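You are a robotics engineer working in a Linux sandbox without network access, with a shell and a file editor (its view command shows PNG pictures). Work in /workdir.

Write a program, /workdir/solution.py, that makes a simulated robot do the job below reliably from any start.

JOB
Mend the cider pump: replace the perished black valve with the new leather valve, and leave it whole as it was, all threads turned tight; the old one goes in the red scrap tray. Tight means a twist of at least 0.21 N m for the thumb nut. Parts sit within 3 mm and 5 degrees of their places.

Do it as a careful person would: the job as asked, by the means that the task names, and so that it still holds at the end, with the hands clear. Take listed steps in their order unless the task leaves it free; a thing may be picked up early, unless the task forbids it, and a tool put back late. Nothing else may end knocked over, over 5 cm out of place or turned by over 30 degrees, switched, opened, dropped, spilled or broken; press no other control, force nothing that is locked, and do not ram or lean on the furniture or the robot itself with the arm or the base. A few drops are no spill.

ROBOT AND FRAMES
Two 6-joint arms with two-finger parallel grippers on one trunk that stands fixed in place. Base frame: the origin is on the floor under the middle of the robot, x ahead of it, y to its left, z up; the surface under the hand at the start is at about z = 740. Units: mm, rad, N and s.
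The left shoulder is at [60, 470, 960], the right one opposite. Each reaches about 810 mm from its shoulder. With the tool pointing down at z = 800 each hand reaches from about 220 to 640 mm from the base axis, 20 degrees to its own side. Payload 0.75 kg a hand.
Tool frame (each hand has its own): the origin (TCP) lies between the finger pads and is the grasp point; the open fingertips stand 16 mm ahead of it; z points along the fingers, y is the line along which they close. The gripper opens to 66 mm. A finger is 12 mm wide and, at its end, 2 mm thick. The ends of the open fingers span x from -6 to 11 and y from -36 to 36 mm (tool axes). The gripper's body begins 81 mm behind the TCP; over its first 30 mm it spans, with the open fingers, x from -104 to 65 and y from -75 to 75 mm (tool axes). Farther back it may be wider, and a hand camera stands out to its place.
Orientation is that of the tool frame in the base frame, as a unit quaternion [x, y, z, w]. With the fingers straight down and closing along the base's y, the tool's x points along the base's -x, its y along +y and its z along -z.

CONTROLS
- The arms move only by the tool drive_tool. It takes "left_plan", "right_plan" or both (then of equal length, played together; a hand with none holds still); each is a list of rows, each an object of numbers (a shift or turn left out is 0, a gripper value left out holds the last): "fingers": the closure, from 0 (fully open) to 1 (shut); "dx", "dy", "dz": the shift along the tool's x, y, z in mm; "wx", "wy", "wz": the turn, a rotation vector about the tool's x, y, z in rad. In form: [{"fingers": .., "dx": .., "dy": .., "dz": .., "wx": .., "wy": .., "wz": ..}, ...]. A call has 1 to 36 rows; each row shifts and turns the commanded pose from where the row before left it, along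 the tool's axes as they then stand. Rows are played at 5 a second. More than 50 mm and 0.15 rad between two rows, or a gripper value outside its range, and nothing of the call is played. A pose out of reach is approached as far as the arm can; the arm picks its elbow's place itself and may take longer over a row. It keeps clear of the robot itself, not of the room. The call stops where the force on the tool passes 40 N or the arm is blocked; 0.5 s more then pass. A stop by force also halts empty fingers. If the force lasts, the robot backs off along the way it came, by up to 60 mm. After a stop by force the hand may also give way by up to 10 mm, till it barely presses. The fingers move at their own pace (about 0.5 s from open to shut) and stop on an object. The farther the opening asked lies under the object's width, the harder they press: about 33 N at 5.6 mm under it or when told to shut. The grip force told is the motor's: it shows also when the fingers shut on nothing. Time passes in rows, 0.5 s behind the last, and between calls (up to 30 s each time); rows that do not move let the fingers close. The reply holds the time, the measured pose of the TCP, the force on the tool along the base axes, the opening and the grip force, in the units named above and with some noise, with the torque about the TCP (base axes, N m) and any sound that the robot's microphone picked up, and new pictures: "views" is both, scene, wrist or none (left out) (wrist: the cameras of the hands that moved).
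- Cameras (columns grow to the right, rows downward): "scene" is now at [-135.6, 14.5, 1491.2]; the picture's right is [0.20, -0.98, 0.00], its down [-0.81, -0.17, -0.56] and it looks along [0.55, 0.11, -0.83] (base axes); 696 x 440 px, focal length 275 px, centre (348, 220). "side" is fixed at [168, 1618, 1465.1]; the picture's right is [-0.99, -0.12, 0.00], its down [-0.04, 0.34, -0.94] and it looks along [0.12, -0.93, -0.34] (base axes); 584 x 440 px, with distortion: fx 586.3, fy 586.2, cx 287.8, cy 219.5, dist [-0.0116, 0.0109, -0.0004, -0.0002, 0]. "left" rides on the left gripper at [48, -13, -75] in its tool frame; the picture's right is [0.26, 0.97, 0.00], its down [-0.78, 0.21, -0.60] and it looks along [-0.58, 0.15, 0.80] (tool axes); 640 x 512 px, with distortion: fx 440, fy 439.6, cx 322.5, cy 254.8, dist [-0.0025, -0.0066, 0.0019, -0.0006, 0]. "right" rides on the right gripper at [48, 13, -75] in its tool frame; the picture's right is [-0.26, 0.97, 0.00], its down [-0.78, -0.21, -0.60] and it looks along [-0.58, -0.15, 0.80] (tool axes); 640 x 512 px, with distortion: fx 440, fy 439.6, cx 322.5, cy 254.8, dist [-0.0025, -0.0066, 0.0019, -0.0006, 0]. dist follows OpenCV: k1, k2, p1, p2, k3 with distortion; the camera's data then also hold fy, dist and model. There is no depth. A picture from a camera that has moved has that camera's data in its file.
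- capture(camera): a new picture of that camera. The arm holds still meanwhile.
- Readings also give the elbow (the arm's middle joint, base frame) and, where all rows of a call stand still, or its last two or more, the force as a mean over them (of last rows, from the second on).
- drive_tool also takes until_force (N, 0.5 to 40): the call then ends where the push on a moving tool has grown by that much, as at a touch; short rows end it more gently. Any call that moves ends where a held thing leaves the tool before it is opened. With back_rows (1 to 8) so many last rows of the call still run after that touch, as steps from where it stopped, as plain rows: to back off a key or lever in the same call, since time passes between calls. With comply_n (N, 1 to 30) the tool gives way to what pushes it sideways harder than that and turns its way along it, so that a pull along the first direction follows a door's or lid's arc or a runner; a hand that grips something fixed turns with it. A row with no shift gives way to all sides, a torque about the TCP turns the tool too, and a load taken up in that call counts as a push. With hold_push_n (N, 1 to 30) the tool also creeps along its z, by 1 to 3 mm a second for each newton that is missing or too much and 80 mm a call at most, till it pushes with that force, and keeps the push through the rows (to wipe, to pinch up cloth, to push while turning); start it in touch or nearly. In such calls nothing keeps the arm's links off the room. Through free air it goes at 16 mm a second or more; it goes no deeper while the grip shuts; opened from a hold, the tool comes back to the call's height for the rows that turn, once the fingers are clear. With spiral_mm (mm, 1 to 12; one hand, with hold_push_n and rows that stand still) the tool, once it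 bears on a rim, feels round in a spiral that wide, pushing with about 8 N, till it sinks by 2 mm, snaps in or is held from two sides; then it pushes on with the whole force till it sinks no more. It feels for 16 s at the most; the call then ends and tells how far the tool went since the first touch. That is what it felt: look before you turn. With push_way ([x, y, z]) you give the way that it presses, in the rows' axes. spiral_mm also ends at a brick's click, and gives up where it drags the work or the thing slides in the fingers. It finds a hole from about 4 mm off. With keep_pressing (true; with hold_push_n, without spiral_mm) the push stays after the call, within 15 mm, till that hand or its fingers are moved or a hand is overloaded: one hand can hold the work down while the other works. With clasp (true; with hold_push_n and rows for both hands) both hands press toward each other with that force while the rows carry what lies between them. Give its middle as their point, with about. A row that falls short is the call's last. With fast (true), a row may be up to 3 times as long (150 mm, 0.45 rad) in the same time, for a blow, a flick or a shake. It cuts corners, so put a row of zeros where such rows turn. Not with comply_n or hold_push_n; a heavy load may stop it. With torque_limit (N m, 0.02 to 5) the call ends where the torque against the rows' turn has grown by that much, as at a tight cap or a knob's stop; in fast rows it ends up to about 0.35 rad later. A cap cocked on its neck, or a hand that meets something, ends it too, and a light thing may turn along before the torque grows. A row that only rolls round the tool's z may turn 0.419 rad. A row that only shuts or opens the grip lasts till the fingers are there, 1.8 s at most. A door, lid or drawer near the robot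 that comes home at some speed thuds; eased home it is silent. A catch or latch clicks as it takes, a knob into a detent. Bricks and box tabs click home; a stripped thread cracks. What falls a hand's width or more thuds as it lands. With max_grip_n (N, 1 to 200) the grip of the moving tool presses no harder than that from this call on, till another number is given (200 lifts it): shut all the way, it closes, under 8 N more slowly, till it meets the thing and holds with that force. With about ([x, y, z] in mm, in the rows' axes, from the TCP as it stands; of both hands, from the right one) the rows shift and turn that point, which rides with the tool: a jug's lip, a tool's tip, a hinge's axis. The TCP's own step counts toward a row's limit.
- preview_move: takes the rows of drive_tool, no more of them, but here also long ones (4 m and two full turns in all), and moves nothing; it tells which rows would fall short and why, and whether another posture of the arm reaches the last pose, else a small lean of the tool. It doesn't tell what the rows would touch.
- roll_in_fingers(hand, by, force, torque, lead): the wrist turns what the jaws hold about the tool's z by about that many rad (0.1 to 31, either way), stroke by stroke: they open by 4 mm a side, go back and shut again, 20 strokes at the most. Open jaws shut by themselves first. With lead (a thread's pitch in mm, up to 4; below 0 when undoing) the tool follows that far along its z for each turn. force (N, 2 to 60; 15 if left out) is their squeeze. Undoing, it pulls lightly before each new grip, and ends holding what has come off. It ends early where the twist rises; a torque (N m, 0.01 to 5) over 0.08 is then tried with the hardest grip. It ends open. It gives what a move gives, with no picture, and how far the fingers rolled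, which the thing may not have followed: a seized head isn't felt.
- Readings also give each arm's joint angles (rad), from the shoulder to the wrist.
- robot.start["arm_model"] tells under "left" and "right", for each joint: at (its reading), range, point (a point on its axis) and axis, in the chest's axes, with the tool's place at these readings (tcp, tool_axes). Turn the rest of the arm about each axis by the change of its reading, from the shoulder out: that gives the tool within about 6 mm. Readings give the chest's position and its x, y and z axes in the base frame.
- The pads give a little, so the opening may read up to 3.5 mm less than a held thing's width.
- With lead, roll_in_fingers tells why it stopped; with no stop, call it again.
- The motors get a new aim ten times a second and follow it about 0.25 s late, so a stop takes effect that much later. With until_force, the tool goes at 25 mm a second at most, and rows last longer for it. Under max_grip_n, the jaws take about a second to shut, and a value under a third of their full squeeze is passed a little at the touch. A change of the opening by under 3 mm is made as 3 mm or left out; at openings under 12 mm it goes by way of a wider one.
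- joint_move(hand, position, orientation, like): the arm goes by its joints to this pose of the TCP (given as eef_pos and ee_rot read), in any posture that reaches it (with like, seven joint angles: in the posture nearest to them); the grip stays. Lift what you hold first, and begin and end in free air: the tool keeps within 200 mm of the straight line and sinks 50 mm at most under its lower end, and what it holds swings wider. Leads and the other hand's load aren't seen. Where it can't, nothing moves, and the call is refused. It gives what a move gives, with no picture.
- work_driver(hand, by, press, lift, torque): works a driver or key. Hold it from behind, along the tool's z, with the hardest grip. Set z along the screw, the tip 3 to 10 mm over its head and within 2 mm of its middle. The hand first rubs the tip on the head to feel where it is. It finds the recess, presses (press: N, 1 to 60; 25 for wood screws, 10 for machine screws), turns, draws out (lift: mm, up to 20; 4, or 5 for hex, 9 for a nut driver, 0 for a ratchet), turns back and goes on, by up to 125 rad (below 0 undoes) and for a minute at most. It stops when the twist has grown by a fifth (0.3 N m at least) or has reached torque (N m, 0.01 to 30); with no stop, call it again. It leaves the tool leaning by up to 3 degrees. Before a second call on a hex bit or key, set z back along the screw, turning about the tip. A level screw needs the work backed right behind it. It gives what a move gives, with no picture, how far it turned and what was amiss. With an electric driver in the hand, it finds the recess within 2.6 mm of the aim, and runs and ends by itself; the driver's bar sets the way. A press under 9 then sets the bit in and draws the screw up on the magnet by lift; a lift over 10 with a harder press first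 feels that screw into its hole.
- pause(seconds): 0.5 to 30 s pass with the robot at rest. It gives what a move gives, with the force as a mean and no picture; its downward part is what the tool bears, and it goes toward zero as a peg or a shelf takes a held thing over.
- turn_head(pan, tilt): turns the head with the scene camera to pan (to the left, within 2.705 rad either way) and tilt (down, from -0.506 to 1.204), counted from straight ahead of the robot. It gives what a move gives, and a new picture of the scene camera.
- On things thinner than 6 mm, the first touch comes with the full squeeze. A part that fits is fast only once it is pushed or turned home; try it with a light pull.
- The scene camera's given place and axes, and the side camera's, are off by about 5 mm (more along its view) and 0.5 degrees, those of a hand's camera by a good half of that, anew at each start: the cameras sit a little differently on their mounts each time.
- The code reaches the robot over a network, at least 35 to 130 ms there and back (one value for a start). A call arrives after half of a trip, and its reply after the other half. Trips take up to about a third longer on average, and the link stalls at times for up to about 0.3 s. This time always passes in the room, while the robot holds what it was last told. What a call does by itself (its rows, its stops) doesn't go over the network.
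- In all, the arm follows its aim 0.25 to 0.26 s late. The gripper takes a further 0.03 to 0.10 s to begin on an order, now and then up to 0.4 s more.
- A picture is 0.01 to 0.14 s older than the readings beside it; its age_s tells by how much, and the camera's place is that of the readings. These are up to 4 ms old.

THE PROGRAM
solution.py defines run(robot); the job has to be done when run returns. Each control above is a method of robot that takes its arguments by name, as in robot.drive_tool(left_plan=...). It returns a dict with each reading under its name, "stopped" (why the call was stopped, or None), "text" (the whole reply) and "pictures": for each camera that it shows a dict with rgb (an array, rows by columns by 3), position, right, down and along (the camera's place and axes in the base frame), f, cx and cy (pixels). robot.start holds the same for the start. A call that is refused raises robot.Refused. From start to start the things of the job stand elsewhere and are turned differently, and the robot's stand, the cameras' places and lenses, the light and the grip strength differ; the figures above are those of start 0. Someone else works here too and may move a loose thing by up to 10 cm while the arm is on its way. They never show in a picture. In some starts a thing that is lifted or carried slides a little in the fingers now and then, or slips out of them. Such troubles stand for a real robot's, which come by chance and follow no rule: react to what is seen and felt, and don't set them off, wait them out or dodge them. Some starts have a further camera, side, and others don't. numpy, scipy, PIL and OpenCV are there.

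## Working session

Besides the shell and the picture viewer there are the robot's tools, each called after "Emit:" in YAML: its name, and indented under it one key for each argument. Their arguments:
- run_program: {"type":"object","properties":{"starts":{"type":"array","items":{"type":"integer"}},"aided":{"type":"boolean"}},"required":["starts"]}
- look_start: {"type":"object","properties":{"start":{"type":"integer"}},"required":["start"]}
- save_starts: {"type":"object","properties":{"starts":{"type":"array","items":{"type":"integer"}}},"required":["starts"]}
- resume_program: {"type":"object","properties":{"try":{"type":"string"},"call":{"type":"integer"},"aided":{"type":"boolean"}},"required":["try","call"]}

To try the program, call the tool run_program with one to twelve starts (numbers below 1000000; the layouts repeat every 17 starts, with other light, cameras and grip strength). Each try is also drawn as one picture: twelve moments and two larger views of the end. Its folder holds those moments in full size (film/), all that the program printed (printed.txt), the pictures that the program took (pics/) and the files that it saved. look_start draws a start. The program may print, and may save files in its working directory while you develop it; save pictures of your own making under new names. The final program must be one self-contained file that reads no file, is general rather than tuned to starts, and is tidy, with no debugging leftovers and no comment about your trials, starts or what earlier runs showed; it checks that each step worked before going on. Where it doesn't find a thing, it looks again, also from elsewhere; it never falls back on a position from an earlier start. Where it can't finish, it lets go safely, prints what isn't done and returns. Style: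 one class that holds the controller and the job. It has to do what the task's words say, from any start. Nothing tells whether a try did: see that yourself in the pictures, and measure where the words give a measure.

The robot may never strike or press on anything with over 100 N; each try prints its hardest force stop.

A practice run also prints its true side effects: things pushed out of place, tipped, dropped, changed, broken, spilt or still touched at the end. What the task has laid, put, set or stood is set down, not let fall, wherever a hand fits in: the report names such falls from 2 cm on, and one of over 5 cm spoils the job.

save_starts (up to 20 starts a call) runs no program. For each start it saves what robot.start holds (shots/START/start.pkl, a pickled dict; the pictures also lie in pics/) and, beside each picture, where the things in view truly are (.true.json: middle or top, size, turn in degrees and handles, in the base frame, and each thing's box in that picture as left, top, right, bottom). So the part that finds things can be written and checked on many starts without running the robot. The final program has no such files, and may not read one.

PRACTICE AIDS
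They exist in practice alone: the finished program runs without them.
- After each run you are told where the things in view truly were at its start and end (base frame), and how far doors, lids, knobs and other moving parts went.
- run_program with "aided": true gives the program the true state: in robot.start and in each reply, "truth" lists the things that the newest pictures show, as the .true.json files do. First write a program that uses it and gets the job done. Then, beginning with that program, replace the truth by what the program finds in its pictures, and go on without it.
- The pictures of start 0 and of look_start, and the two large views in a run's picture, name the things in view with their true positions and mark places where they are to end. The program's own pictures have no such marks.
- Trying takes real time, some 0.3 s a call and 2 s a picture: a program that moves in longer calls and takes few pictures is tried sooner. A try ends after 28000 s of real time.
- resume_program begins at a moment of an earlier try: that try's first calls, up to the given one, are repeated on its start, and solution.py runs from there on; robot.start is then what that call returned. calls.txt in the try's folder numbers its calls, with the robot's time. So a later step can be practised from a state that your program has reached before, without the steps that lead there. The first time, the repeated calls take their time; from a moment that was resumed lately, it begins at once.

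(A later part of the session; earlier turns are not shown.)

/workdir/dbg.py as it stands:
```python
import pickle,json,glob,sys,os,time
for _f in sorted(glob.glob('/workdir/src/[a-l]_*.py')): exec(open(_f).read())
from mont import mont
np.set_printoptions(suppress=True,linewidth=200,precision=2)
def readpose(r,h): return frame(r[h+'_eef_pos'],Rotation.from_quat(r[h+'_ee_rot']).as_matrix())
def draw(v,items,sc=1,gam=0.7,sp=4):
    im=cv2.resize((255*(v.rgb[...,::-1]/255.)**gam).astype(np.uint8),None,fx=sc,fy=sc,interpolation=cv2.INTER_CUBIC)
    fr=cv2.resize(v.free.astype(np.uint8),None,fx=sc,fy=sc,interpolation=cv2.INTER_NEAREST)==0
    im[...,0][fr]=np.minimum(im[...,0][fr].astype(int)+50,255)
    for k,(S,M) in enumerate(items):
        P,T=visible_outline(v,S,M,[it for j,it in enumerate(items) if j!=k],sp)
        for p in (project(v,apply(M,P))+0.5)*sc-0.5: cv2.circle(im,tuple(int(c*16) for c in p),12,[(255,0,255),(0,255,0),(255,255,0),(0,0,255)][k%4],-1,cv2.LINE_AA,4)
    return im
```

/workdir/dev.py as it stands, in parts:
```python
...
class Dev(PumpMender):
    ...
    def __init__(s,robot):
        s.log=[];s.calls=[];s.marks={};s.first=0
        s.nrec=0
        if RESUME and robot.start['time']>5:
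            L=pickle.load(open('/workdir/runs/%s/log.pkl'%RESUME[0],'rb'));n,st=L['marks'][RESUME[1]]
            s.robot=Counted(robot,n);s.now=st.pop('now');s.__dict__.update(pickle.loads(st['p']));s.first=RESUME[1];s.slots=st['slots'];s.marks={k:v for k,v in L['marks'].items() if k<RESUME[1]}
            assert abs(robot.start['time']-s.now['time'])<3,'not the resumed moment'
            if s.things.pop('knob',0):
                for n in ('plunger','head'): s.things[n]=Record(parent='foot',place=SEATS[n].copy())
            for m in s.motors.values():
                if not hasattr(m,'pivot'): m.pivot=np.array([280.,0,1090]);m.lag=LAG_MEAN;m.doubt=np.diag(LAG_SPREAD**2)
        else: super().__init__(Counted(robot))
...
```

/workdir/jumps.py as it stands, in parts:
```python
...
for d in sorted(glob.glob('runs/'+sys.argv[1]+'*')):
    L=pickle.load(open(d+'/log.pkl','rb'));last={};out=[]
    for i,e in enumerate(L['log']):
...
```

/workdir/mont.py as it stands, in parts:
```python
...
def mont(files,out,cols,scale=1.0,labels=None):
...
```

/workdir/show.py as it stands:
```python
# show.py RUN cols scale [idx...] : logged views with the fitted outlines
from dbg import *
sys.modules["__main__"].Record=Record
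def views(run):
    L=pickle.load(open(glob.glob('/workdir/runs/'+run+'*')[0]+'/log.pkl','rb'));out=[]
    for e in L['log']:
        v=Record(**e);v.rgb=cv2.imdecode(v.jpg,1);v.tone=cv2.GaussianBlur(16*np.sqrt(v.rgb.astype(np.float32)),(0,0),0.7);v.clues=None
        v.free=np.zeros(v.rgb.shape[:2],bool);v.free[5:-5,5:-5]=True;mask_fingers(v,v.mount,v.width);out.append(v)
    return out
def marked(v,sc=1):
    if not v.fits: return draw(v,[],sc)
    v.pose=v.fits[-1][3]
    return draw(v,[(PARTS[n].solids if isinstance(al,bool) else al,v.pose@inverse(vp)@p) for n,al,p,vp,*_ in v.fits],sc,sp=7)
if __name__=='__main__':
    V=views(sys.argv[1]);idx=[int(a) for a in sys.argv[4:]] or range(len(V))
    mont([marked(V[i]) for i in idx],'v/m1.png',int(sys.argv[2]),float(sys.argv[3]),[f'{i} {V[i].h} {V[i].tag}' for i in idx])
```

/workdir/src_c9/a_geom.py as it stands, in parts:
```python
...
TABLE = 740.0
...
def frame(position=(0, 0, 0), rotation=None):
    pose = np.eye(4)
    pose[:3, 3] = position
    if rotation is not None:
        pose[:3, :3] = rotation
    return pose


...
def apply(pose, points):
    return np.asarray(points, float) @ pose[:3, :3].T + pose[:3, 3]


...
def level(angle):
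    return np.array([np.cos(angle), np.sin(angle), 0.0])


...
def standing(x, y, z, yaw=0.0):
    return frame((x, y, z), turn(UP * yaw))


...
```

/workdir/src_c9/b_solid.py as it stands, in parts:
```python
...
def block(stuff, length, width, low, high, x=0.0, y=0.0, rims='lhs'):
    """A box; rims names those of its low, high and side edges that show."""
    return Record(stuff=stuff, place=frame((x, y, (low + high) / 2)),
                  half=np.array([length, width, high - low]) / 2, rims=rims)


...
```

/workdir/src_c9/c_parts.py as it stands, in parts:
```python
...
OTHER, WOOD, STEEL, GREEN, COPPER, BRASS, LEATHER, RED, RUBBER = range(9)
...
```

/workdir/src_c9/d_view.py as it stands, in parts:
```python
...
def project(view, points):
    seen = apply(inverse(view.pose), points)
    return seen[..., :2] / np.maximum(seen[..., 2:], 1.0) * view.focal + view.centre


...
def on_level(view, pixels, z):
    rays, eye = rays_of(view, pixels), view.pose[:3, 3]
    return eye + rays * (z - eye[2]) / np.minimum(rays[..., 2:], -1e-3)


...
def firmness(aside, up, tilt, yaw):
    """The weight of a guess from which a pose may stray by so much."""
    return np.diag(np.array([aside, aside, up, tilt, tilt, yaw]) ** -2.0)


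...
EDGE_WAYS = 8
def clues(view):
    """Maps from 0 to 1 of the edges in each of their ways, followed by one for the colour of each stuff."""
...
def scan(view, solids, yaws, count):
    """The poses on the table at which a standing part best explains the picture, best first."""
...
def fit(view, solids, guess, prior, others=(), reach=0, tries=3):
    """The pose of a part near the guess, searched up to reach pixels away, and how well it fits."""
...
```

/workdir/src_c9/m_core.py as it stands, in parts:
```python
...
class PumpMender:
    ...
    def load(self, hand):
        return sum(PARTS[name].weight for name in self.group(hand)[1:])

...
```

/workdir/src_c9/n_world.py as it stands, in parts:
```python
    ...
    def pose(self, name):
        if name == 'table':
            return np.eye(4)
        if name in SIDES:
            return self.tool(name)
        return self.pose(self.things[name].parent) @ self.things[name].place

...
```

View /workdir/v/m1.png

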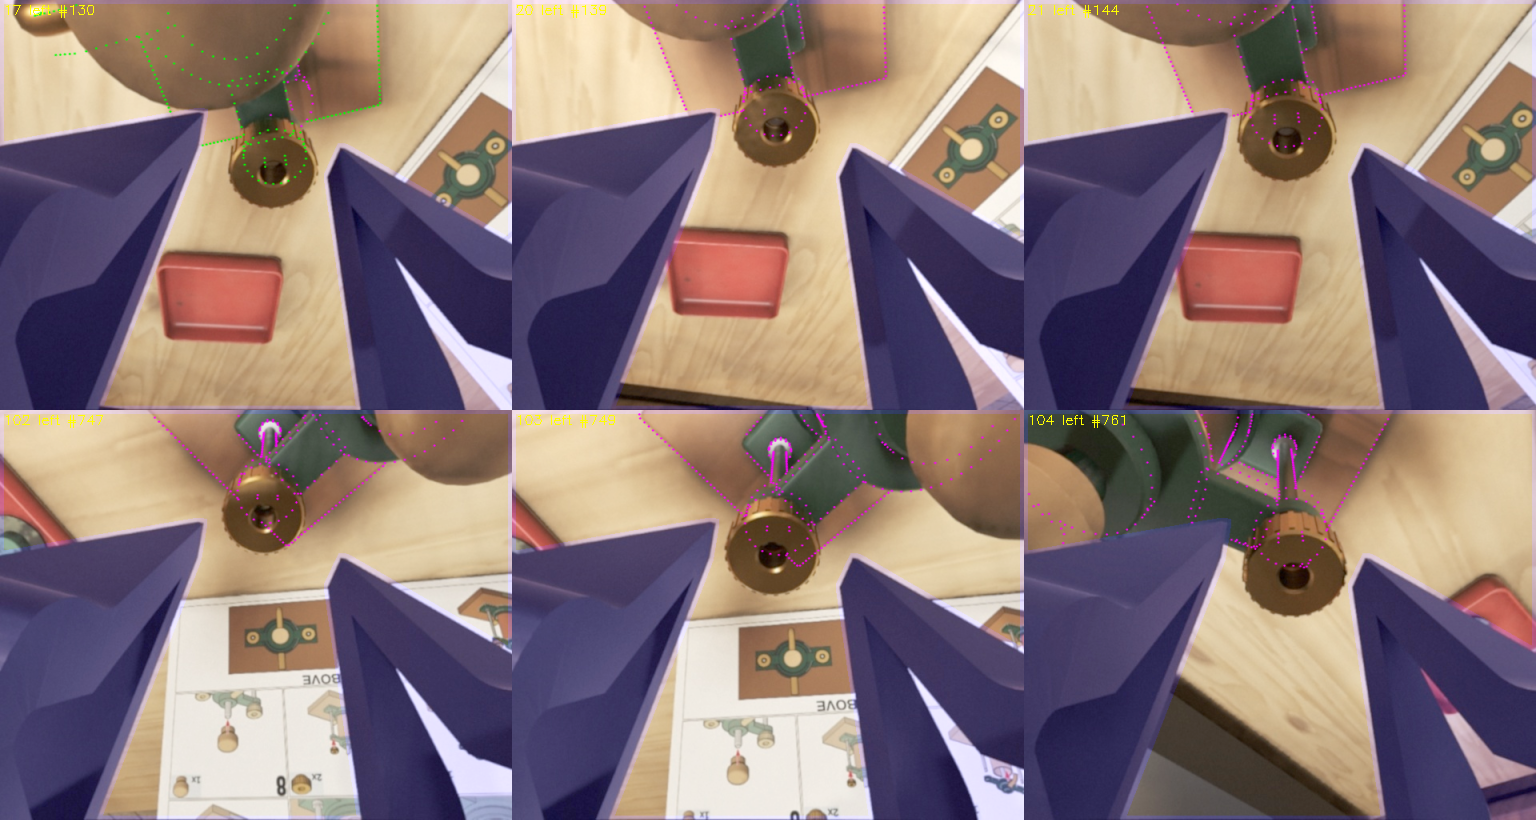

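```bash
cd /workdir && grep -h " tray " runs/041_*/dev.txt | grep -v "Done\|STEP" | cut -c1-150; sed -n '/STEP 6 /,/STEP 8 /p' runs/041_start24/dev.txt | cut -c1-150 | grep -v "foot ok"
```

```text
  #8 t19 v2 tray ok q0.72 c0.68 n160 d [ 486.3 -251.1  737. ] tilt 4.7 
  #10 t26 v3 tray ok q0.53 c0.75 n284 d [18.5 15.5  1.9] tilt 2.2 err [-12.2   0.3  -0.6] true [518.0, -224.0, 752.0] yaw -88 tilt 0
  #8 t20 v2 tray ok q0.83 c0.89 n168 d [ 452.3 -307.7  744.7] tilt 0.7 err [-2.5  2.2  5.2] true [457.0, -309.0, 752.0] yaw -90 tilt 0
  #10 t26 v3 tray ok q0.69 c0.90 n296 d [-2.  -0.9 -5.1] tilt 0.8 err [-4.6  1.2  0.1] true [457.0, -309.0, 752.0] yaw -90 tilt 0
  #368 t576 v45 tray ok q0.61 c0.88 n296 d [ 1.9  1.2 -1.5] tilt 2.4 err [-0.6 -1.9 -1.4] true [458.0, -309.0, 752.0] yaw -90 tilt 0
  #8 t19 v2 tray ok q0.73 c0.80 n168 d [ 444.  -233.2  748. ] tilt 2.3 err [-7.  12.5  8.5] true [439.0, -249.0, 752.0] yaw -77 tilt 0
  #10 t25 v3 tray ok q0.72 c0.85 n287 d [-0.6 -4.6 -2.7] tilt 1.2 err [-7.4  8.2  5.8] true [439.0, -249.0, 752.0] yaw -77 tilt 0
  #398 t630 v50 tray ok q0.61 c0.85 n273 d [ -3.8 -14.9  -4.4] tilt 1.9 err [-4.  -1.8  1.4] true [440.0, -249.0, 752.0] yaw -77 tilt 0
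  #8 t19 v2 tray ok q0.66 c0.82 n118 d [ 516.2 -149.   738. ] tilt 0.9 
  #10 t25 v3 tray ok q0.48 c0.65 n288 d [ 4.1 -6.8 -5.1] tilt 0.3 err [-24.2  16.7  -6.6] true [559.0, -157.0, 752.0] yaw -91 tilt 0
  #354 t568 v44 tray ok q0.47 c0.67 n296 d [11.7 -7.  -1. ] tilt 0.4 err [-18.3   1.6  -7.6] true [549.0, -156.0, 752.0] yaw -91 tilt 0
  #8 t19 v2 tray ok q0.77 c0.85 n144 d [ 599.3 -279.   737.3] tilt 2.2 
  #10 t26 v3 tray ok q0.73 c0.81 n296 d [-9.8 10.9 -3.9] tilt 1.6 err [ -3.8 -14.8  -6. ] true [588.0, -258.0, 752.0] yaw -75 tilt 0
  #462 t663 v49 tray ok q0.70 c0.82 n304 d [ 2.7 15.4  4.8] tilt 1.4 err [ 0.6  0.1 -1.2] true [588.0, -258.0, 752.0] yaw -75 tilt 0
  #8 t20 v2 tray ok q0.73 c0.78 n55 d [510.6 -97.  741.1] tilt 1.2 
  #10 t28 v3 tray ok q0.71 c0.87 n296 d [ 3.1 -2.9 -0.9] tilt 1.5 err [ 2.9 11.   0.8] true [514.0, -104.0, 752.0] yaw -76 tilt 0
  #376 t619 v46 tray ok q0.67 c0.81 n304 d [-3.8 -5.3  0.1] tilt 1.0 err [-3.   0.5  0.9] true [514.0, -104.0, 752.0] yaw -76 tilt 0
  #8 t21 v2 tray ok q0.61 c0.85 n160 d [ 495.  -381.4  742.8] tilt 1.8 err [-4.8 -8.8  3.3] true [502.0, -371.0, 752.0] yaw -98 tilt 0
  #10 t28 v3 tray ok q0.57 c0.86 n296 d [ 5.3 10.1 -4. ] tilt 0.7 err [ 0.7  1.2 -0.7] true [502.0, -371.0, 752.0] yaw -98 tilt 0
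  #383 t597 v46 tray ok q0.58 c0.85 n304 d [0.6 2.3 2.2] tilt 0.7 err [ 2.8 -0.1  1.5] true [502.0, -371.0, 752.0] yaw -98 tilt 0
  #8 t20 v2 tray ok q0.73 c0.87 n160 d [ 500.6 -216.9  731.1] tilt 2.2 
  #10 t26 v3 tray ok q0.55 c0.89 n296 d [5.5 3.4 5.9] tilt 0.5 err [-6.9 -3.9 -2.5] true [512.0, -206.0, 752.0] yaw -94 tilt 0
  #371 t638 v46 tray ok q0.55 c0.83 n290 d [6.4 0.7 3.2] tilt 0.8 err [-5.6 -2.8  0.7] true [512.0, -206.0, 752.0] yaw -94 tilt 0
  #325 t526 === STEP 6 old valve
  #325 t526 take old valve right lean 0.75 merit 0.72 to [ 520.3 -155.8  736.9]
  #327 t534 went left [ 300.  380. 1060.] off [1.3 0.5 2. ] 5s
  #328 t540 went right [397.2  28.  841.7] off [ 2.1 -0.2 -0.7] 5s
  #330 t542 settle x0 [-1.5 -0.6 -0.8] [0.1 0.2 0.3]
  #334 t546 settle x2 [-0.4  0.1 -0.8] [-0.6 -0.2  0.3]
  #336 t547 clamp right old valve 24.4 33.0
  #339 t550 slide to 32 x3: 31.8 aside [-0.2 -0.2  0.4] [-0.  -0.3] F [6.0, 6.1, -4.8]
  #340 t550 v41 old valve ok q0.89 c0.84 n216 d [-0.1  0.6 -0.2] tilt 0.2 err [ 0.   0.9 -0.4] true [377.0, 73.0, 823.0] yaw -129 tilt 0
  #341 t554 went right [ 518.9 -162.9  793.7] off [ 1.2 -3.  -0.3] 4s
  #342 t554 v42 old valve ok q0.93 c0.77 n216 d [-0.   0.  -0.1] tilt 0.3 err [-1.7 -0.4  0.4] true [522.0, -150.0, 777.0] yaw -165 tilt 0
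  #343 t556 settle x0 [-0.7  0.5  0.7] [0.2 0.  0.2]
  #347 t560 slide to -14 x4: 7.2 aside [-0.6  0.4  0.3] [-2.4 -1.7] F [-3.4, -1.1, 9.3]
  #351 t563 v43 old valve ok q0.94 c0.59 n212 d [-3.8  0.3  7.3] tilt 0.3 err [-1.5 -1.5  0.2] true [519.0, -144.0, 753.0] yaw -165 tilt 0
  #353 t568 went right [ 420.7 -158.2  913.4] off [-0.1  0.7 -0.4] 4s
  #354 t568 v44 tray ok q0.47 c0.67 n296 d [11.7 -7.  -1. ] tilt 0.4 err [-18.3   1.6  -7.6] true [549.0, -156.0, 752.0] yaw -91 tilt 0
  #355 t568 v45 old valve ok q0.90 c0.33 n111 d [-11.2   6.8   0.7] tilt 0.6 err [-1.1 -1.8 -0. ] true [519.0, -144.0, 753.0] yaw -165 tilt 0
Done: lay the old valve in the scrap tray
  #355 t568 === STEP 7 new valve
  #355 t568 take new valve left lean 0.60 merit 0.93 to [378.3  64.7 782. ]
  #357 t573 went right [ 300. -380. 1060.] off [-1.6  1.1 -0.3] 3s
  #358 t577 went left [481.  392.5 809.9] off [-0.9 -1.3 -0.1] 3s
  #359 t577 v46 new valve BAD q0.31 c0.01 n210 d [6.5 2.8 6.6] tilt 0.2 err [ 1.3 -6.6  7.2] true [500.0, 440.0, 753.0] yaw -90 tilt 0
  #359 t577 v46 new valve BAD q0.30 c0.00 n165 d [-26.1   2.2 -13.1] tilt 0.1 err [-31.3  -7.3 -12.5] true [500.0, 440.0, 753.0] yaw -90 tilt 0
  #359 t577 RECOVER new valve ['on.py", line 1442, in approach', 'ution.py", line 1147, in sight']
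  #362 t583 went left [ 310.9  385.9 1099.5] off [-0.3 -0.1  0.2] 3s
  #363 t583 v47 new valve ok q0.98 c0.34 n72 d [506.4 429.5 746.1] tilt 0.5 err [ 5.  -2.2  2.1] true [500.0, 440.0, 753.0] yaw -90 tilt 0
  #364 t587 went left [409.8 410.3 920.4] off [-2.1 -1.1  0.5] 4s
  #365 t587 v48 new valve ok q0.98 c0.42 n119 d [0.1 2.3 0.3] tilt 0.1 err [5.2 0.1 2.4] true [500.0, 440.0, 753.0] yaw -90 tilt 0
  #365 t587 take new valve left lean 0.60 merit 0.93 to [378.3  64.7 782. ]
  #367 t593 went left [491.4 402.1 811.7] off [-0.   0.6 -0.9] 4s
  #368 t593 v49 new valve ok q0.91 c0.29 n211 d [ 0.4  2.1 -0.4] tilt 0.5 err [5.6 2.2 2. ] true [500.0, 440.0, 753.0] yaw -90 tilt 0
  #370 t596 settle x1 [ 0.9  1.3 -0.6] [-0.1 -0.   0.2]
  #371 t596 v50 new valve ok q0.88 c0.23 n239 d [-0.4  0.   0.3] tilt 0.5 err [5.2 2.2 2.3] true [500.0, 440.0, 753.0] yaw -90 tilt 0
  #380 t605 settle x8 [ -2.7 -12.   -2.2] [ 0.5 -1.  -2.3]
  #382 t607 clamp left new valve 22.6 33.3
  #390 t615 slide to 22 x8: 20.4 aside [ 0.7 -0.8 -0.4] [ 1.4 -0.2] F [0.5, 0.8, -6.2]
  #391 t615 v51 new valve BAD q0.09 c0.00 n261 d [ 0.2 -0.6  0.4] tilt 0.9 err [5.3 1.2 2.1] true [496.0, 442.0, 774.0] yaw -88 tilt 1
  #394 t624 went left [384.   60.5 840.1] off [ 1.8  2.2 -2.3] 9s
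  #395 t624 v52 new valve BAD q0.71 c0.11 n251 d [ 0.8 -0.9  0.1] tilt 5.1 err [0.9 1.  0.8] true [378.0, 74.0, 820.0] yaw 172 tilt 9
  #396 t630 went right [459.3 -93.  932.1] off [ 0.2 -0.7  1. ] 6s
  #397 t630 v53 new valve ok q0.60 c0.18 n75 d [-0.6 -0.   0.5] tilt 0.5 err [0.  0.8 0.4] true [379.0, 74.0, 821.0] yaw 172 tilt 9
  #400 t639 went right [159.7  55.5 959.2] off [-0.9  0.2  0.2] 9s
  #401 t639 v54 new valve BAD q0.62 c0.10 n69 d [-0.2  0.2 -1. ] tilt 1.0 err [0.1 0.8 0.2] true [379.0, 74.0, 820.0] yaw 172 tilt 9
  #401 t639 gate new valve (15, 7, 1, 'foot')
  #404 t642 slide to 17 x3: 14.1 aside [-0.6 -0.8  0.2] [-1.5 -0.7] F [-0.4, 1.8, 1.9]
  #410 t648 settle x6 [-1.   0.2  0.6] [-0.4 -1.  -0.1]
  #414 t652 slide to 1 x4: 1.1 aside [-0.9 -1.1  0.7] [-1.3  0.2] F [-1.4, 3.7, 5.2]
  #415 t652 v55 new valve ok q0.75 c0.39 n21 d [-0.1 -0.2 -1.6] tilt 0.9 err [ 1.3  0.6 -1.5] true [377.0, 72.0, 792.0] yaw 171 tilt 1
  #415 t652 rise -0.1
  #419 t656 v56 new valve ok q0.99 c0.47 n51 d [-0.2  0.1  0. ] tilt 0.0 err [1.1 0.9 0. ] true [377.0, 72.0, 791.0] yaw 171 tilt 0
Done: seat the new valve
  #419 t656 === STEP 8 guard
```

```bash
cd /workdir && python3 show.py 041_start24 3 0.8 2 3 44 5 46 49
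```

```text
(no output)
```

View /workdir/v/m1.png

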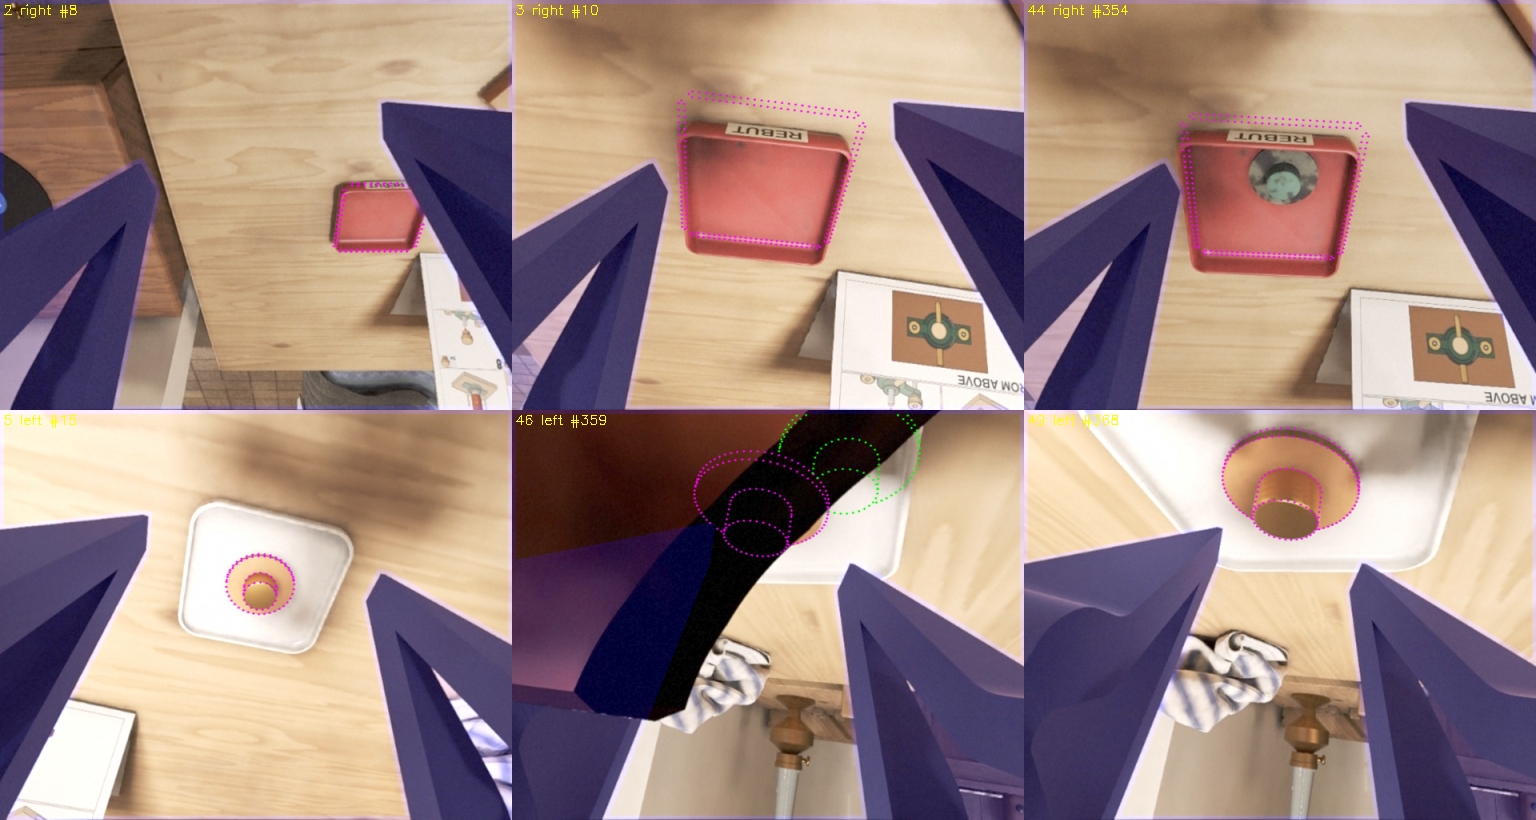

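```bash
cd /workdir && cat > t41.py <<'E'
from show import *
ims=[]
for run,i in (('041_start24',44),('041_start20',3),('041_start22',50),('041_start25',3),('041_start30',3),('041_start33',3)):
    v=views(run)[i];c=project(Record(pose=v.fits[-1][3],focal=v.focal,centre=v.centre),apply(v.fits[-1][2],(0,0,12))).astype(int);R=150;c=np.clip(c,R,(640-R,512-R))
    ims.append(cv2.resize(v.rgb[c[1]-R:c[1]+R,c[0]-R:c[0]+R,::-1],None,fx=1.7,fy=1.7,interpolation=cv2.INTER_CUBIC)[::-1,::-1].copy())
mont(ims,'v/m1.png',3,1.0)
E
python3 t41.py
```

```text
(no output)
```

View /workdir/v/m1.png

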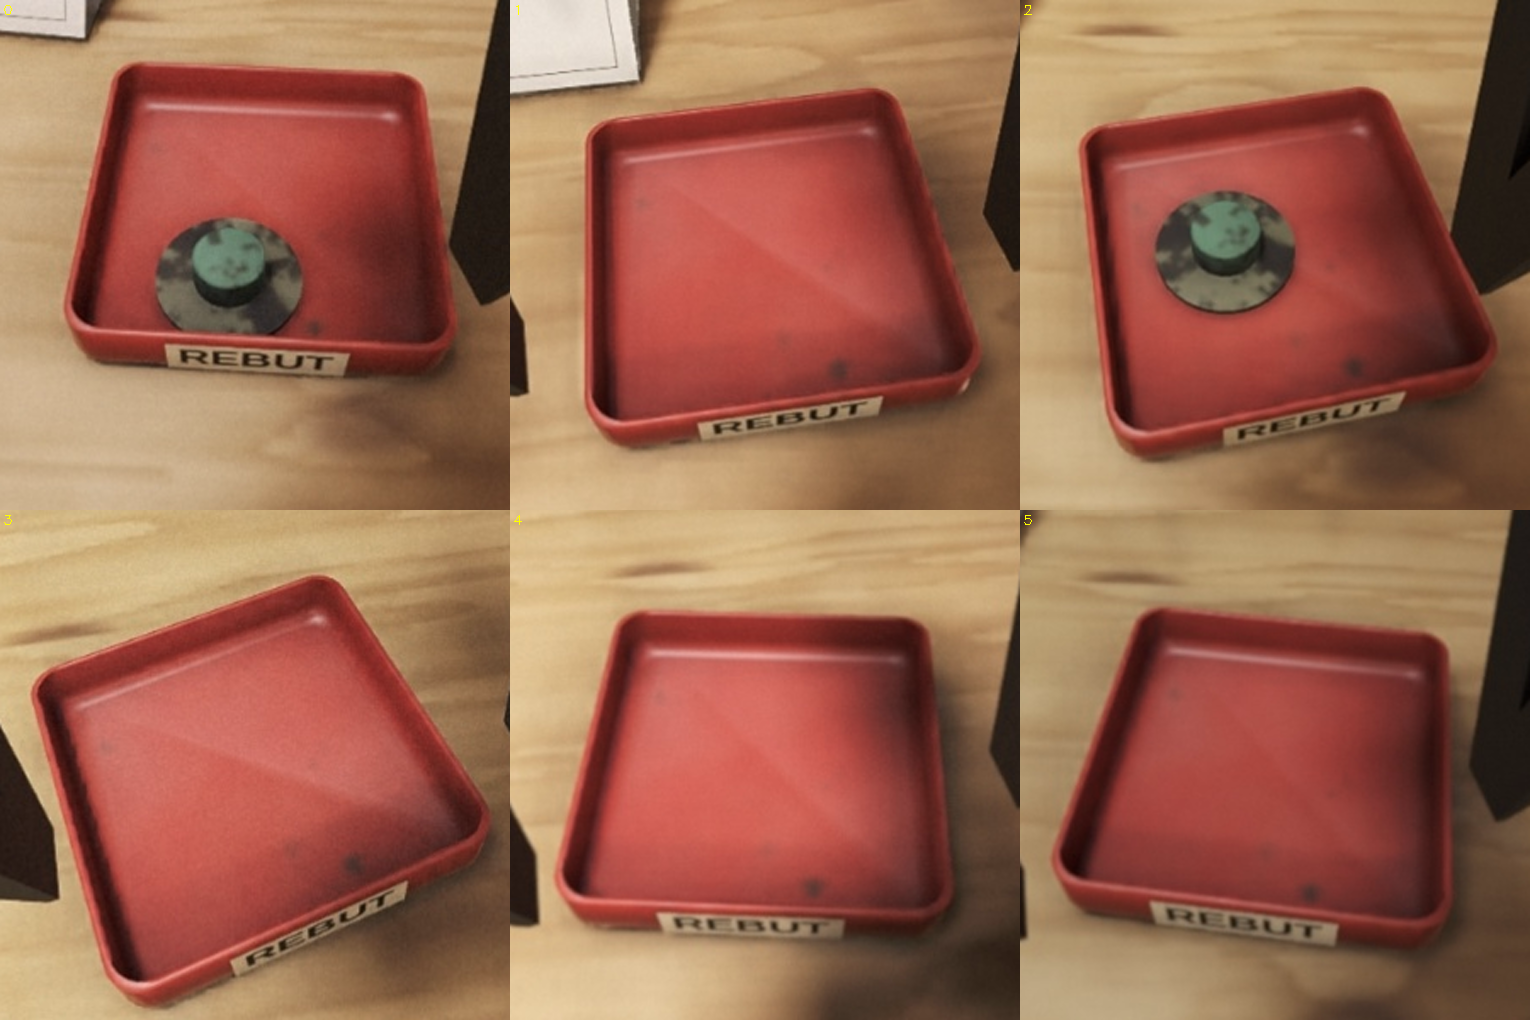

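```bash
cd /workdir && cat > t42.py <<'E'
from show import *
def model(h,L):
    T=[block(RED,2*h-2,2*h-2,0,4,rims='')]
    for s in(-1,1): T+=[block(RED,.6,L,0,25,x=s*h,rims='lh'),block(RED,L,.6,0,25,y=s*h,rims='lh')]
    return T
rng=np.random.default_rng(0)
for run in sorted(glob.glob('runs/041*')):
    V=views(run[5:])
    for i,v in enumerate(V):
        f=[f for f in v.fits if f[0]=='tray']
        T=[o for o in v.truth or [] if o['name']=='red scrap tray' and 'centre' in o]
        if not f or not T or i==2: continue
        v.pose=f[-1][3];o=T[0];P=standing(*o['centre'][:2],740,np.radians(o['yaw']));out=[]
        for M in (model(64.7,110),model(64,110)):
            r=fit(v,M,P,firmness(15,8,.02,.1),(),24);out.append('q%.2f c%.2f %s'%(r.quality,r.colour,(r.pose[:3,3]-P[:3,3]).round(0)))
        M=model(64.7,110);bad=[]
        for a in range(8):
            G=frame(level(a*np.pi/4)*30)@P;s=fit(v,M,G,firmness(15,8,.02,.1),(),24)
            if np.linalg.norm(s.pose[:3,3]-r.pose[:3,3])>8: bad.append('%.2f/%.2f'%(s.quality,s.colour))
        print(run[9:],i,out,bad)
E
OMP_NUM_THREADS=1 python3 t42.py
```

```text
start18 3 ['q0.88 c0.85 [  0. -12. -11.]', 'q0.90 c0.84 [ -2. -12.  -8.]'] ['0.46/0.85', '0.72/0.87', '0.44/0.68', '0.57/0.72', '0.45/0.69']
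start20 3 ['q0.85 c0.92 [-4.  0. -6.]', 'q0.83 c0.93 [-4.  0. -4.]'] ['0.50/0.95', '0.77/0.95', '0.58/0.87', '0.70/0.83', '0.65/0.88', '0.67/0.97']
start20 45 ['q0.86 c0.78 [-5.  3. -4.]', 'q0.90 c0.78 [-4.  2. -6.]'] ['0.52/0.79', '0.60/0.82', '0.57/0.72', '0.71/0.75', '0.71/0.75', '0.70/0.82']
start22 3 ['q0.85 c0.87 [ 9. 12. -2.]', 'q0.86 c0.87 [ 7. 12.  0.]'] ['0.57/0.74', '0.57/0.74', '0.41/0.69', '0.34/0.77', '0.37/0.76']
start22 50 ['q0.90 c0.77 [ 1. -2. -2.]', 'q0.96 c0.77 [-0. -2.  1.]'] ['0.66/0.80', '0.55/0.77', '0.46/0.70', '0.35/0.59', '0.59/0.61', '0.66/0.68', '0.87/0.79']
start24 3 ['q0.96 c0.89 [ -9.  -2. -12.]', 'q0.95 c0.89 [-11.  -2. -10.]'] ['0.48/0.88', '0.49/0.88', '0.78/0.89', '0.74/0.80', '0.74/0.80', '0.74/0.87', '0.50/0.89']
start24 44 ['q0.93 c0.73 [ -2. -10.   0.]', 'q0.93 c0.73 [ -4. -10.   3.]'] ['0.52/0.74', '0.72/0.76', '0.49/0.64', '0.63/0.62', '0.54/0.54', '0.69/0.61', '0.84/0.72', '0.98/0.77']
start25 3 ['q0.91 c0.81 [-0. -7. -5.]', 'q0.91 c0.80 [-3. -8.  1.]'] ['0.59/0.81', '0.33/0.74', '0.68/0.77', '0.52/0.72', '0.52/0.64', '0.82/0.82', '0.81/0.84']
start25 49 ['q0.91 c0.74 [ 6.  7. -5.]', 'q0.91 c0.74 [ 5.  7. -2.]'] ['0.58/0.78', '0.64/0.66', '0.59/0.67', '0.54/0.57', '0.49/0.63', '0.40/0.59', '0.82/0.76']
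start26 3 ['q0.89 c0.86 [-0.  4. -0.]', 'q0.89 c0.86 [-2.  4.  2.]'] ['0.62/0.92', '0.88/0.89', '0.69/0.80', '0.55/0.66', '0.49/0.74', '0.68/0.79', '0.76/0.89']
start26 46 ['q0.80 c0.72 [-4. -1. -0.]', 'q0.80 c0.72 [-6. -2.  2.]'] ['0.62/0.76', '0.60/0.73', '0.55/0.69', '0.56/0.69', '0.68/0.64', '0.73/0.74']
start30 3 ['q0.91 c0.86 [ 1. -2. -6.]', 'q0.90 c0.86 [-1. -2. -3.]'] ['0.50/0.90', '0.61/0.90', '0.59/0.78', '0.57/0.71', '0.57/0.71', '0.55/0.71', '0.73/0.83']
start30 46 ['q0.82 c0.74 [ 4.  0. -5.]', 'q0.82 c0.74 [ 2.  1. -3.]'] ['0.63/0.65', '0.50/0.58', '0.75/0.73']
start33 3 ['q0.87 c0.90 [ -0.  -7. -12.]', 'q0.87 c0.90 [ -2.  -7. -10.]'] ['0.47/0.91', '0.67/0.93', '0.37/0.66', '0.41/0.75', '0.61/0.81', '0.61/0.81', '0.67/0.87', '0.33/0.79']
start33 46 ['q0.81 c0.76 [ 7. -7. -9.]', 'q0.81 c0.76 [ 5. -7. -7.]'] ['0.67/0.79', '0.52/0.70', '0.52/0.71', '0.40/0.61', '0.51/0.58', '0.67/0.66', '0.81/0.72']
```

```bash
cd /workdir && sed -i 's/s=fit(v,M,G,firmness(15,8,.02,.1),(),24)/s=fit(v,M,G,firmness(25,8,.02,.1),(),90)/; s/M=model(64.7,110);bad/M=model(64,110);bad/; s/if np.linalg.norm(s.pose\[:3,3\]-r.pose\[:3,3\])>8: bad.append(.*/if np.linalg.norm(s.pose[:2,3]-r.pose[:2,3])>6: bad.append("%.2f:%.0f"%(s.quality,np.linalg.norm(s.pose[:2,3]-r.pose[:2,3])))/' t42.py && time OMP_NUM_THREADS=1 python3 t42.py | cut -c1-12,70-
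```

```text
start18 3 ['8.]'] ['0.56:21']
start20 3 ['['0.69:6']
start20 45 [ ['0.70:16', '0.72:7']
start22 3 ['[]
start22 50 [ ['0.81:9']
start24 3 ['0.]'] ['0.89:9', '0.80:9', '0.79:7']
start24 44 [ 3.]'] ['0.71:18', '0.86:16', '0.84:11', '0.75:22']
start25 3 ['['0.83:11', '0.66:9']
start25 49 [ ['0.75:11', '0.53:23']
start26 3 ['['0.78:12', '0.76:11', '0.68:8']
start26 46 [ ['0.67:18', '0.55:22', '0.68:8']
start30 3 ['['0.57:20', '0.57:20']
start30 46 [ ['0.50:21', '0.62:7']
start33 3 ['0.]'] ['0.71:13', '0.52:14', '0.67:10', '0.63:21']
start33 46 [ ['0.41:10', '0.66:16']
real	0m24.210s
user	0m22.713s
sys	0m1.481s
```

```bash
cd /workdir && cat > t43.py <<'E'
from show import *
def model(h,L):
    T=[block(RED,2*h-2,2*h-2,0,4,rims='')]
    for s in(-1,1): T+=[block(RED,.6,L,0,25,x=s*h,rims='lh'),block(RED,L,.6,0,25,y=s*h,rims='lh')]
    return T
M=model(64.3,110);E={}
def pulled(v,G):
    maps=clues(v)[::4,::4,EDGE_WAYS+RED];px=np.argwhere(maps>0.2)[:,::-1]*4;P=on_level(v,px,TABLE+14);w=np.linalg.norm(P-v.pose[:3,3],axis=1)**3;c=G[:3,3]
    for _ in range(4):
        k=np.linalg.norm((P-c)[:,:2],axis=1)<105;c=np.average(P[k],0,w[k])
    return frame((c-G[:3,3])*(1,1,0))@G
for run in sorted(glob.glob('runs/041*')):
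    V=views(run[5:])
    for i,v in enumerate(V):
        f=[f for f in v.fits if f[0]=='tray']
        T=[o for o in v.truth or [] if o['name']=='red scrap tray' and 'centre' in o]
        if not f or not T or i==2: continue
        v.pose=f[-1][3];o=T[0];P=standing(*o['centre'][:2],740,np.radians(o['yaw']))
        r=fit(v,M,P,firmness(25,8,.02,.1),(),24)
        for a in range(8):
            G=frame(level(a*np.pi/4)*30)@P@standing(0,0,0,.08*(a%3-1))
            for k,s in dict(t3=lambda:fit(v,M,G,firmness(25,8,.02,.1),(),90),t8=lambda:fit(v,M,G,firmness(25,8,.02,.1),(),60,8),blob=lambda:fit(v,M,pulled(v,G),firmness(25,8,.02,.1),(),12),scan=lambda:fit(v,M,scan(v,M,np.arange(6)*np.pi/12,1)[0],firmness(25,8,.02,.1),(),24)).items():
                if k=='scan' and a: continue
                s=s();E.setdefault(k,[]).append(np.linalg.norm(s.pose[:2,3]-r.pose[:2,3]))
for k,e in E.items(): print(k,np.percentile(e,(50,75,90,97,100)).round(0))
E
time OMP_NUM_THREADS=1 python3 t43.py
```

```text
t3 [ 2.  7.  9. 17. 22.]
t8 [ 2.  7. 10. 20. 23.]
blob [1. 4. 6. 9. 9.]
scan [ 0.  3.  7. 10. 10.]
real	1m20.785s
user	1m18.944s
sys	0m1.563s
```

```bash
cd /workdir && cat > stats.py <<'E'
# stats.py RUNPREFIX...: quality/colour of fits by part and by where it is
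import re,glob,sys,pickle,numpy as np
from types import SimpleNamespace as Record
D={}
for pre in sys.argv[1:]:
  for d in sorted(glob.glob('/workdir/runs/'+pre+'*')):
    L=pickle.load(open(d+'/log.pkl','rb'))['log']
    for l in open(d+'/dev.txt'):
        m=re.search(r' v(\d+) (.+?) (ok|BAD) q([\d.]+) c([\d.]+) n(\d+)',l)
        if not m: continue
        e=re.search(r'err \[(.*?)\]',l);i=int(m[1]);par=L[i]['parents'].get(m[2],'?');par='hand' if par in('left','right') else par
        if par=='hand': par='own' if L[i]['parents'][m[2]]==L[i]['h'] else 'other'
        err=np.linalg.norm(np.array(e[1].split(),float)) if e else np.nan
        D.setdefault((m[2].replace('first ','').replace('second ',''),par),[]).append((float(m[4]),float(m[5]),int(m[6]),err,m[3],d[-2:]+':'+m[1]))
for k,v in sorted(D.items()):
    g=[a for a in v if not a[3]>12 and a[4]=='ok']
    if g: print(k,len(g),'q',np.percentile([a[0] for a in g],(0,5,50)).round(2),'c',np.percentile([a[1] for a in g],(0,5,50)).round(2),'n',min(a[2] for a in g))
    print('      other:',' '.join('%s %s q%.2f c%.2f n%d e%.0f;'%(a[5],a[4],*a[:4]) for a in v if a not in g)[:420])
E
python3 stats.py 041
```

```text
('barrel', 'foot') 22 q [0.78 0.79 0.9 ] c [0.67 0.68 0.84] n 60
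      other: 
('barrel', 'other') 36 q [0.7 0.8 0.9] c [0.6  0.67 0.85] n 32
      other: 
('barrel', 'own') 26 q [0.83 0.84 0.92] c [0.77 0.78 0.86] n 83
      other: 
('barrel', 'table') 21 q [0.67 0.74 0.88] c [0.61 0.66 0.77] n 87
      other: 24:65 BAD q0.45 c0.17 n196 e263; 24:65 ok q0.54 c0.15 n206 e252; 24:66 BAD q0.45 c0.16 n210 e245; 24:66 ok q0.51 c0.16 n218 e245; 24:67 ok q0.61 c0.16 n236 e249; 24:68 BAD q0.42 c0.30 n85 e40; 24:69 BAD q0.37 c0.32 n95 e58; 24:70 BAD q0.41 c0.29 n80 e98; 24:71 BAD q0.76 c0.00 n105 e361; 24:72 BAD q0.60 c0.00 n93 e381; 24:73 BAD q0.65 c0.00 n80 e374; 24:74 ok q0.51 c0.26 n62 e90; 24:75 BAD q0.13 c0.09 n162 e92; 24:75 
('foot', 'table') 464 q [0.51 0.64 0.79] c [0.3  0.5  0.66] n 92
      other: 18:70 BAD q0.84 c0.00 n38 enan; 18:70 BAD q0.84 c0.00 n38 enan; 18:71 BAD q0.91 c0.18 n44 enan; 18:71 BAD q0.91 c0.18 n44 enan; 20:25 BAD q0.77 c0.49 n76 enan; 20:25 BAD q0.77 c0.49 n76 enan; 20:26 BAD q0.79 c0.48 n87 enan; 20:26 BAD q0.79 c0.48 n87 enan; 20:93 BAD q0.76 c0.55 n78 enan; 20:93 BAD q0.76 c0.55 n78 enan; 20:103 BAD q0.75 c0.51 n82 enan; 20:103 BAD q0.75 c0.51 n82 enan; 20:104 BAD q0.74 c0.48 n88 enan; 2
('guard', 'foot') 22 q [0.6  0.8  0.86] c [1. 1. 1.] n 56
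      other: 18:79 BAD q0.00 c1.00 n0 enan; 18:80 BAD q0.35 c1.00 n85 enan; 18:81 BAD q0.00 c1.00 n0 enan; 18:82 BAD q0.00 c1.00 n0 enan; 18:83 BAD q0.42 c1.00 n54 enan;
('guard', 'other') 20 q [0.72 0.75 0.86] c [1. 1. 1.] n 48
      other: 22:65 BAD q0.59 c1.00 n84 e1;
('guard', 'own') 28 q [0.78 0.83 0.91] c [1. 1. 1.] n 370
      other: 
('guard', 'table') 22 q [0.76 0.76 0.89] c [1. 1. 1.] n 23
      other: 18:85 BAD q0.37 c1.00 n149 e155; 18:85 BAD q0.43 c1.00 n144 e194; 18:86 BAD q0.48 c1.00 n84 enan; 18:87 BAD q0.44 c1.00 n54 enan; 18:88 BAD q0.45 c1.00 n53 enan; 18:89 BAD q0.48 c1.00 n56 enan; 18:90 BAD q0.53 c1.00 n17 enan; 18:91 BAD q0.00 c1.00 n0 enan; 18:92 BAD q0.57 c1.00 n85 enan; 18:94 BAD q0.09 c1.00 n70 e103; 18:94 BAD q0.07 c1.00 n52 e98; 18:95 BAD q0.50 c1.00 n45 e167; 18:96 BAD q0.57 c1.00 n29 enan; 18:9
('head', 'plunger') 16 q [0.7  0.72 0.82] c [0.55 0.57 0.62] n 169
      other: 26:95 BAD q0.50 c0.39 n191 e8;
('new valve', 'foot') 7 q [0.87 0.89 0.96] c [0.26 0.29 0.46] n 51
      other: 
('new valve', 'other') 20 q [0.6  0.68 0.88] c [0.18 0.22 0.42] n 21
      other: 24:54 BAD q0.62 c0.10 n69 e1;
('new valve', 'own') 14 q [0.79 0.8  0.86] c [0.12 0.15 0.24] n 214
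      other: 24:51 BAD q0.09 c0.00 n261 e6; 24:52 BAD q0.71 c0.11 n251 e2;
('new valve', 'table') 33 q [0.75 0.82 0.92] c [0.16 0.23 0.37] n 42
      other: 24:4 ok q0.97 c0.37 n64 e13; 24:46 BAD q0.31 c0.01 n210 e10; 24:46 BAD q0.30 c0.00 n165 e34; 30:4 ok q0.91 c0.35 n67 e20;
('nut', 'foot') 1 q [0.87 0.87 0.87] c [0.69 0.69 0.69] n 115
      other: 
('nut', 'own') 49 q [0.71 0.73 0.87] c [0.48 0.62 0.75] n 80
      other: 
('nut', 'table') 27 q [0.7  0.71 0.76] c [0.46 0.58 0.77] n 102
      other: 
('old valve', 'own') 14 q [0.69 0.7  0.74] c [0.59 0.71 0.96] n 181
      other: 
('old valve', 'tray') 14 q [0.83 0.85 0.92] c [0.32 0.33 0.54] n 68
      other: 
('plunger', 'foot') 36 q [0.56 0.63 0.86] c [1. 1. 1.] n 41
      other: 20:90 BAD q0.89 c1.00 n16 e3; 20:100 BAD q0.00 c1.00 n0 e4; 20:110 BAD q0.25 c1.00 n58 e22; 20:120 BAD q0.00 c1.00 n0 e4; 20:130 BAD q0.00 c1.00 n0 e3; 20:140 BAD q0.00 c1.00 n0 e3; 20:150 BAD q0.00 c1.00 n0 e3; 26:83 BAD q0.00 c1.00 n0 e2; 26:86 BAD q0.28 c1.00 n94 e2; 26:96 BAD q0.00 c1.00 n0 e2; 26:99 BAD q0.34 c1.00 n91 e9; 26:102 BAD q0.28 c1.00 n89 e10; 26:105 BAD q0.30 c1.00 n92 e7; 26:118 BAD q0.00 c1.00 n0 e
('plunger', 'other') 34 q [0.58 0.63 0.8 ] c [0.54 0.55 0.62] n 241
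      other: 
('plunger', 'own') 44 q [0.75 0.75 0.86] c [1. 1. 1.] n 84
      other: 
('plunger', 'table') 20 q [0.73 0.81 0.84] c [1. 1. 1.] n 77
      other: 
('tray', 'table') 17 q [0.55 0.55 0.67] c [0.68 0.76 0.85] n 55
      other: 18:3 ok q0.53 c0.75 n284 e12; 22:2 ok q0.73 c0.80 n168 e17; 22:3 ok q0.72 c0.85 n287 e12; 24:3 ok q0.48 c0.65 n288 e30; 24:44 ok q0.47 c0.67 n296 e20; 25:3 ok q0.73 c0.81 n296 e16;
```

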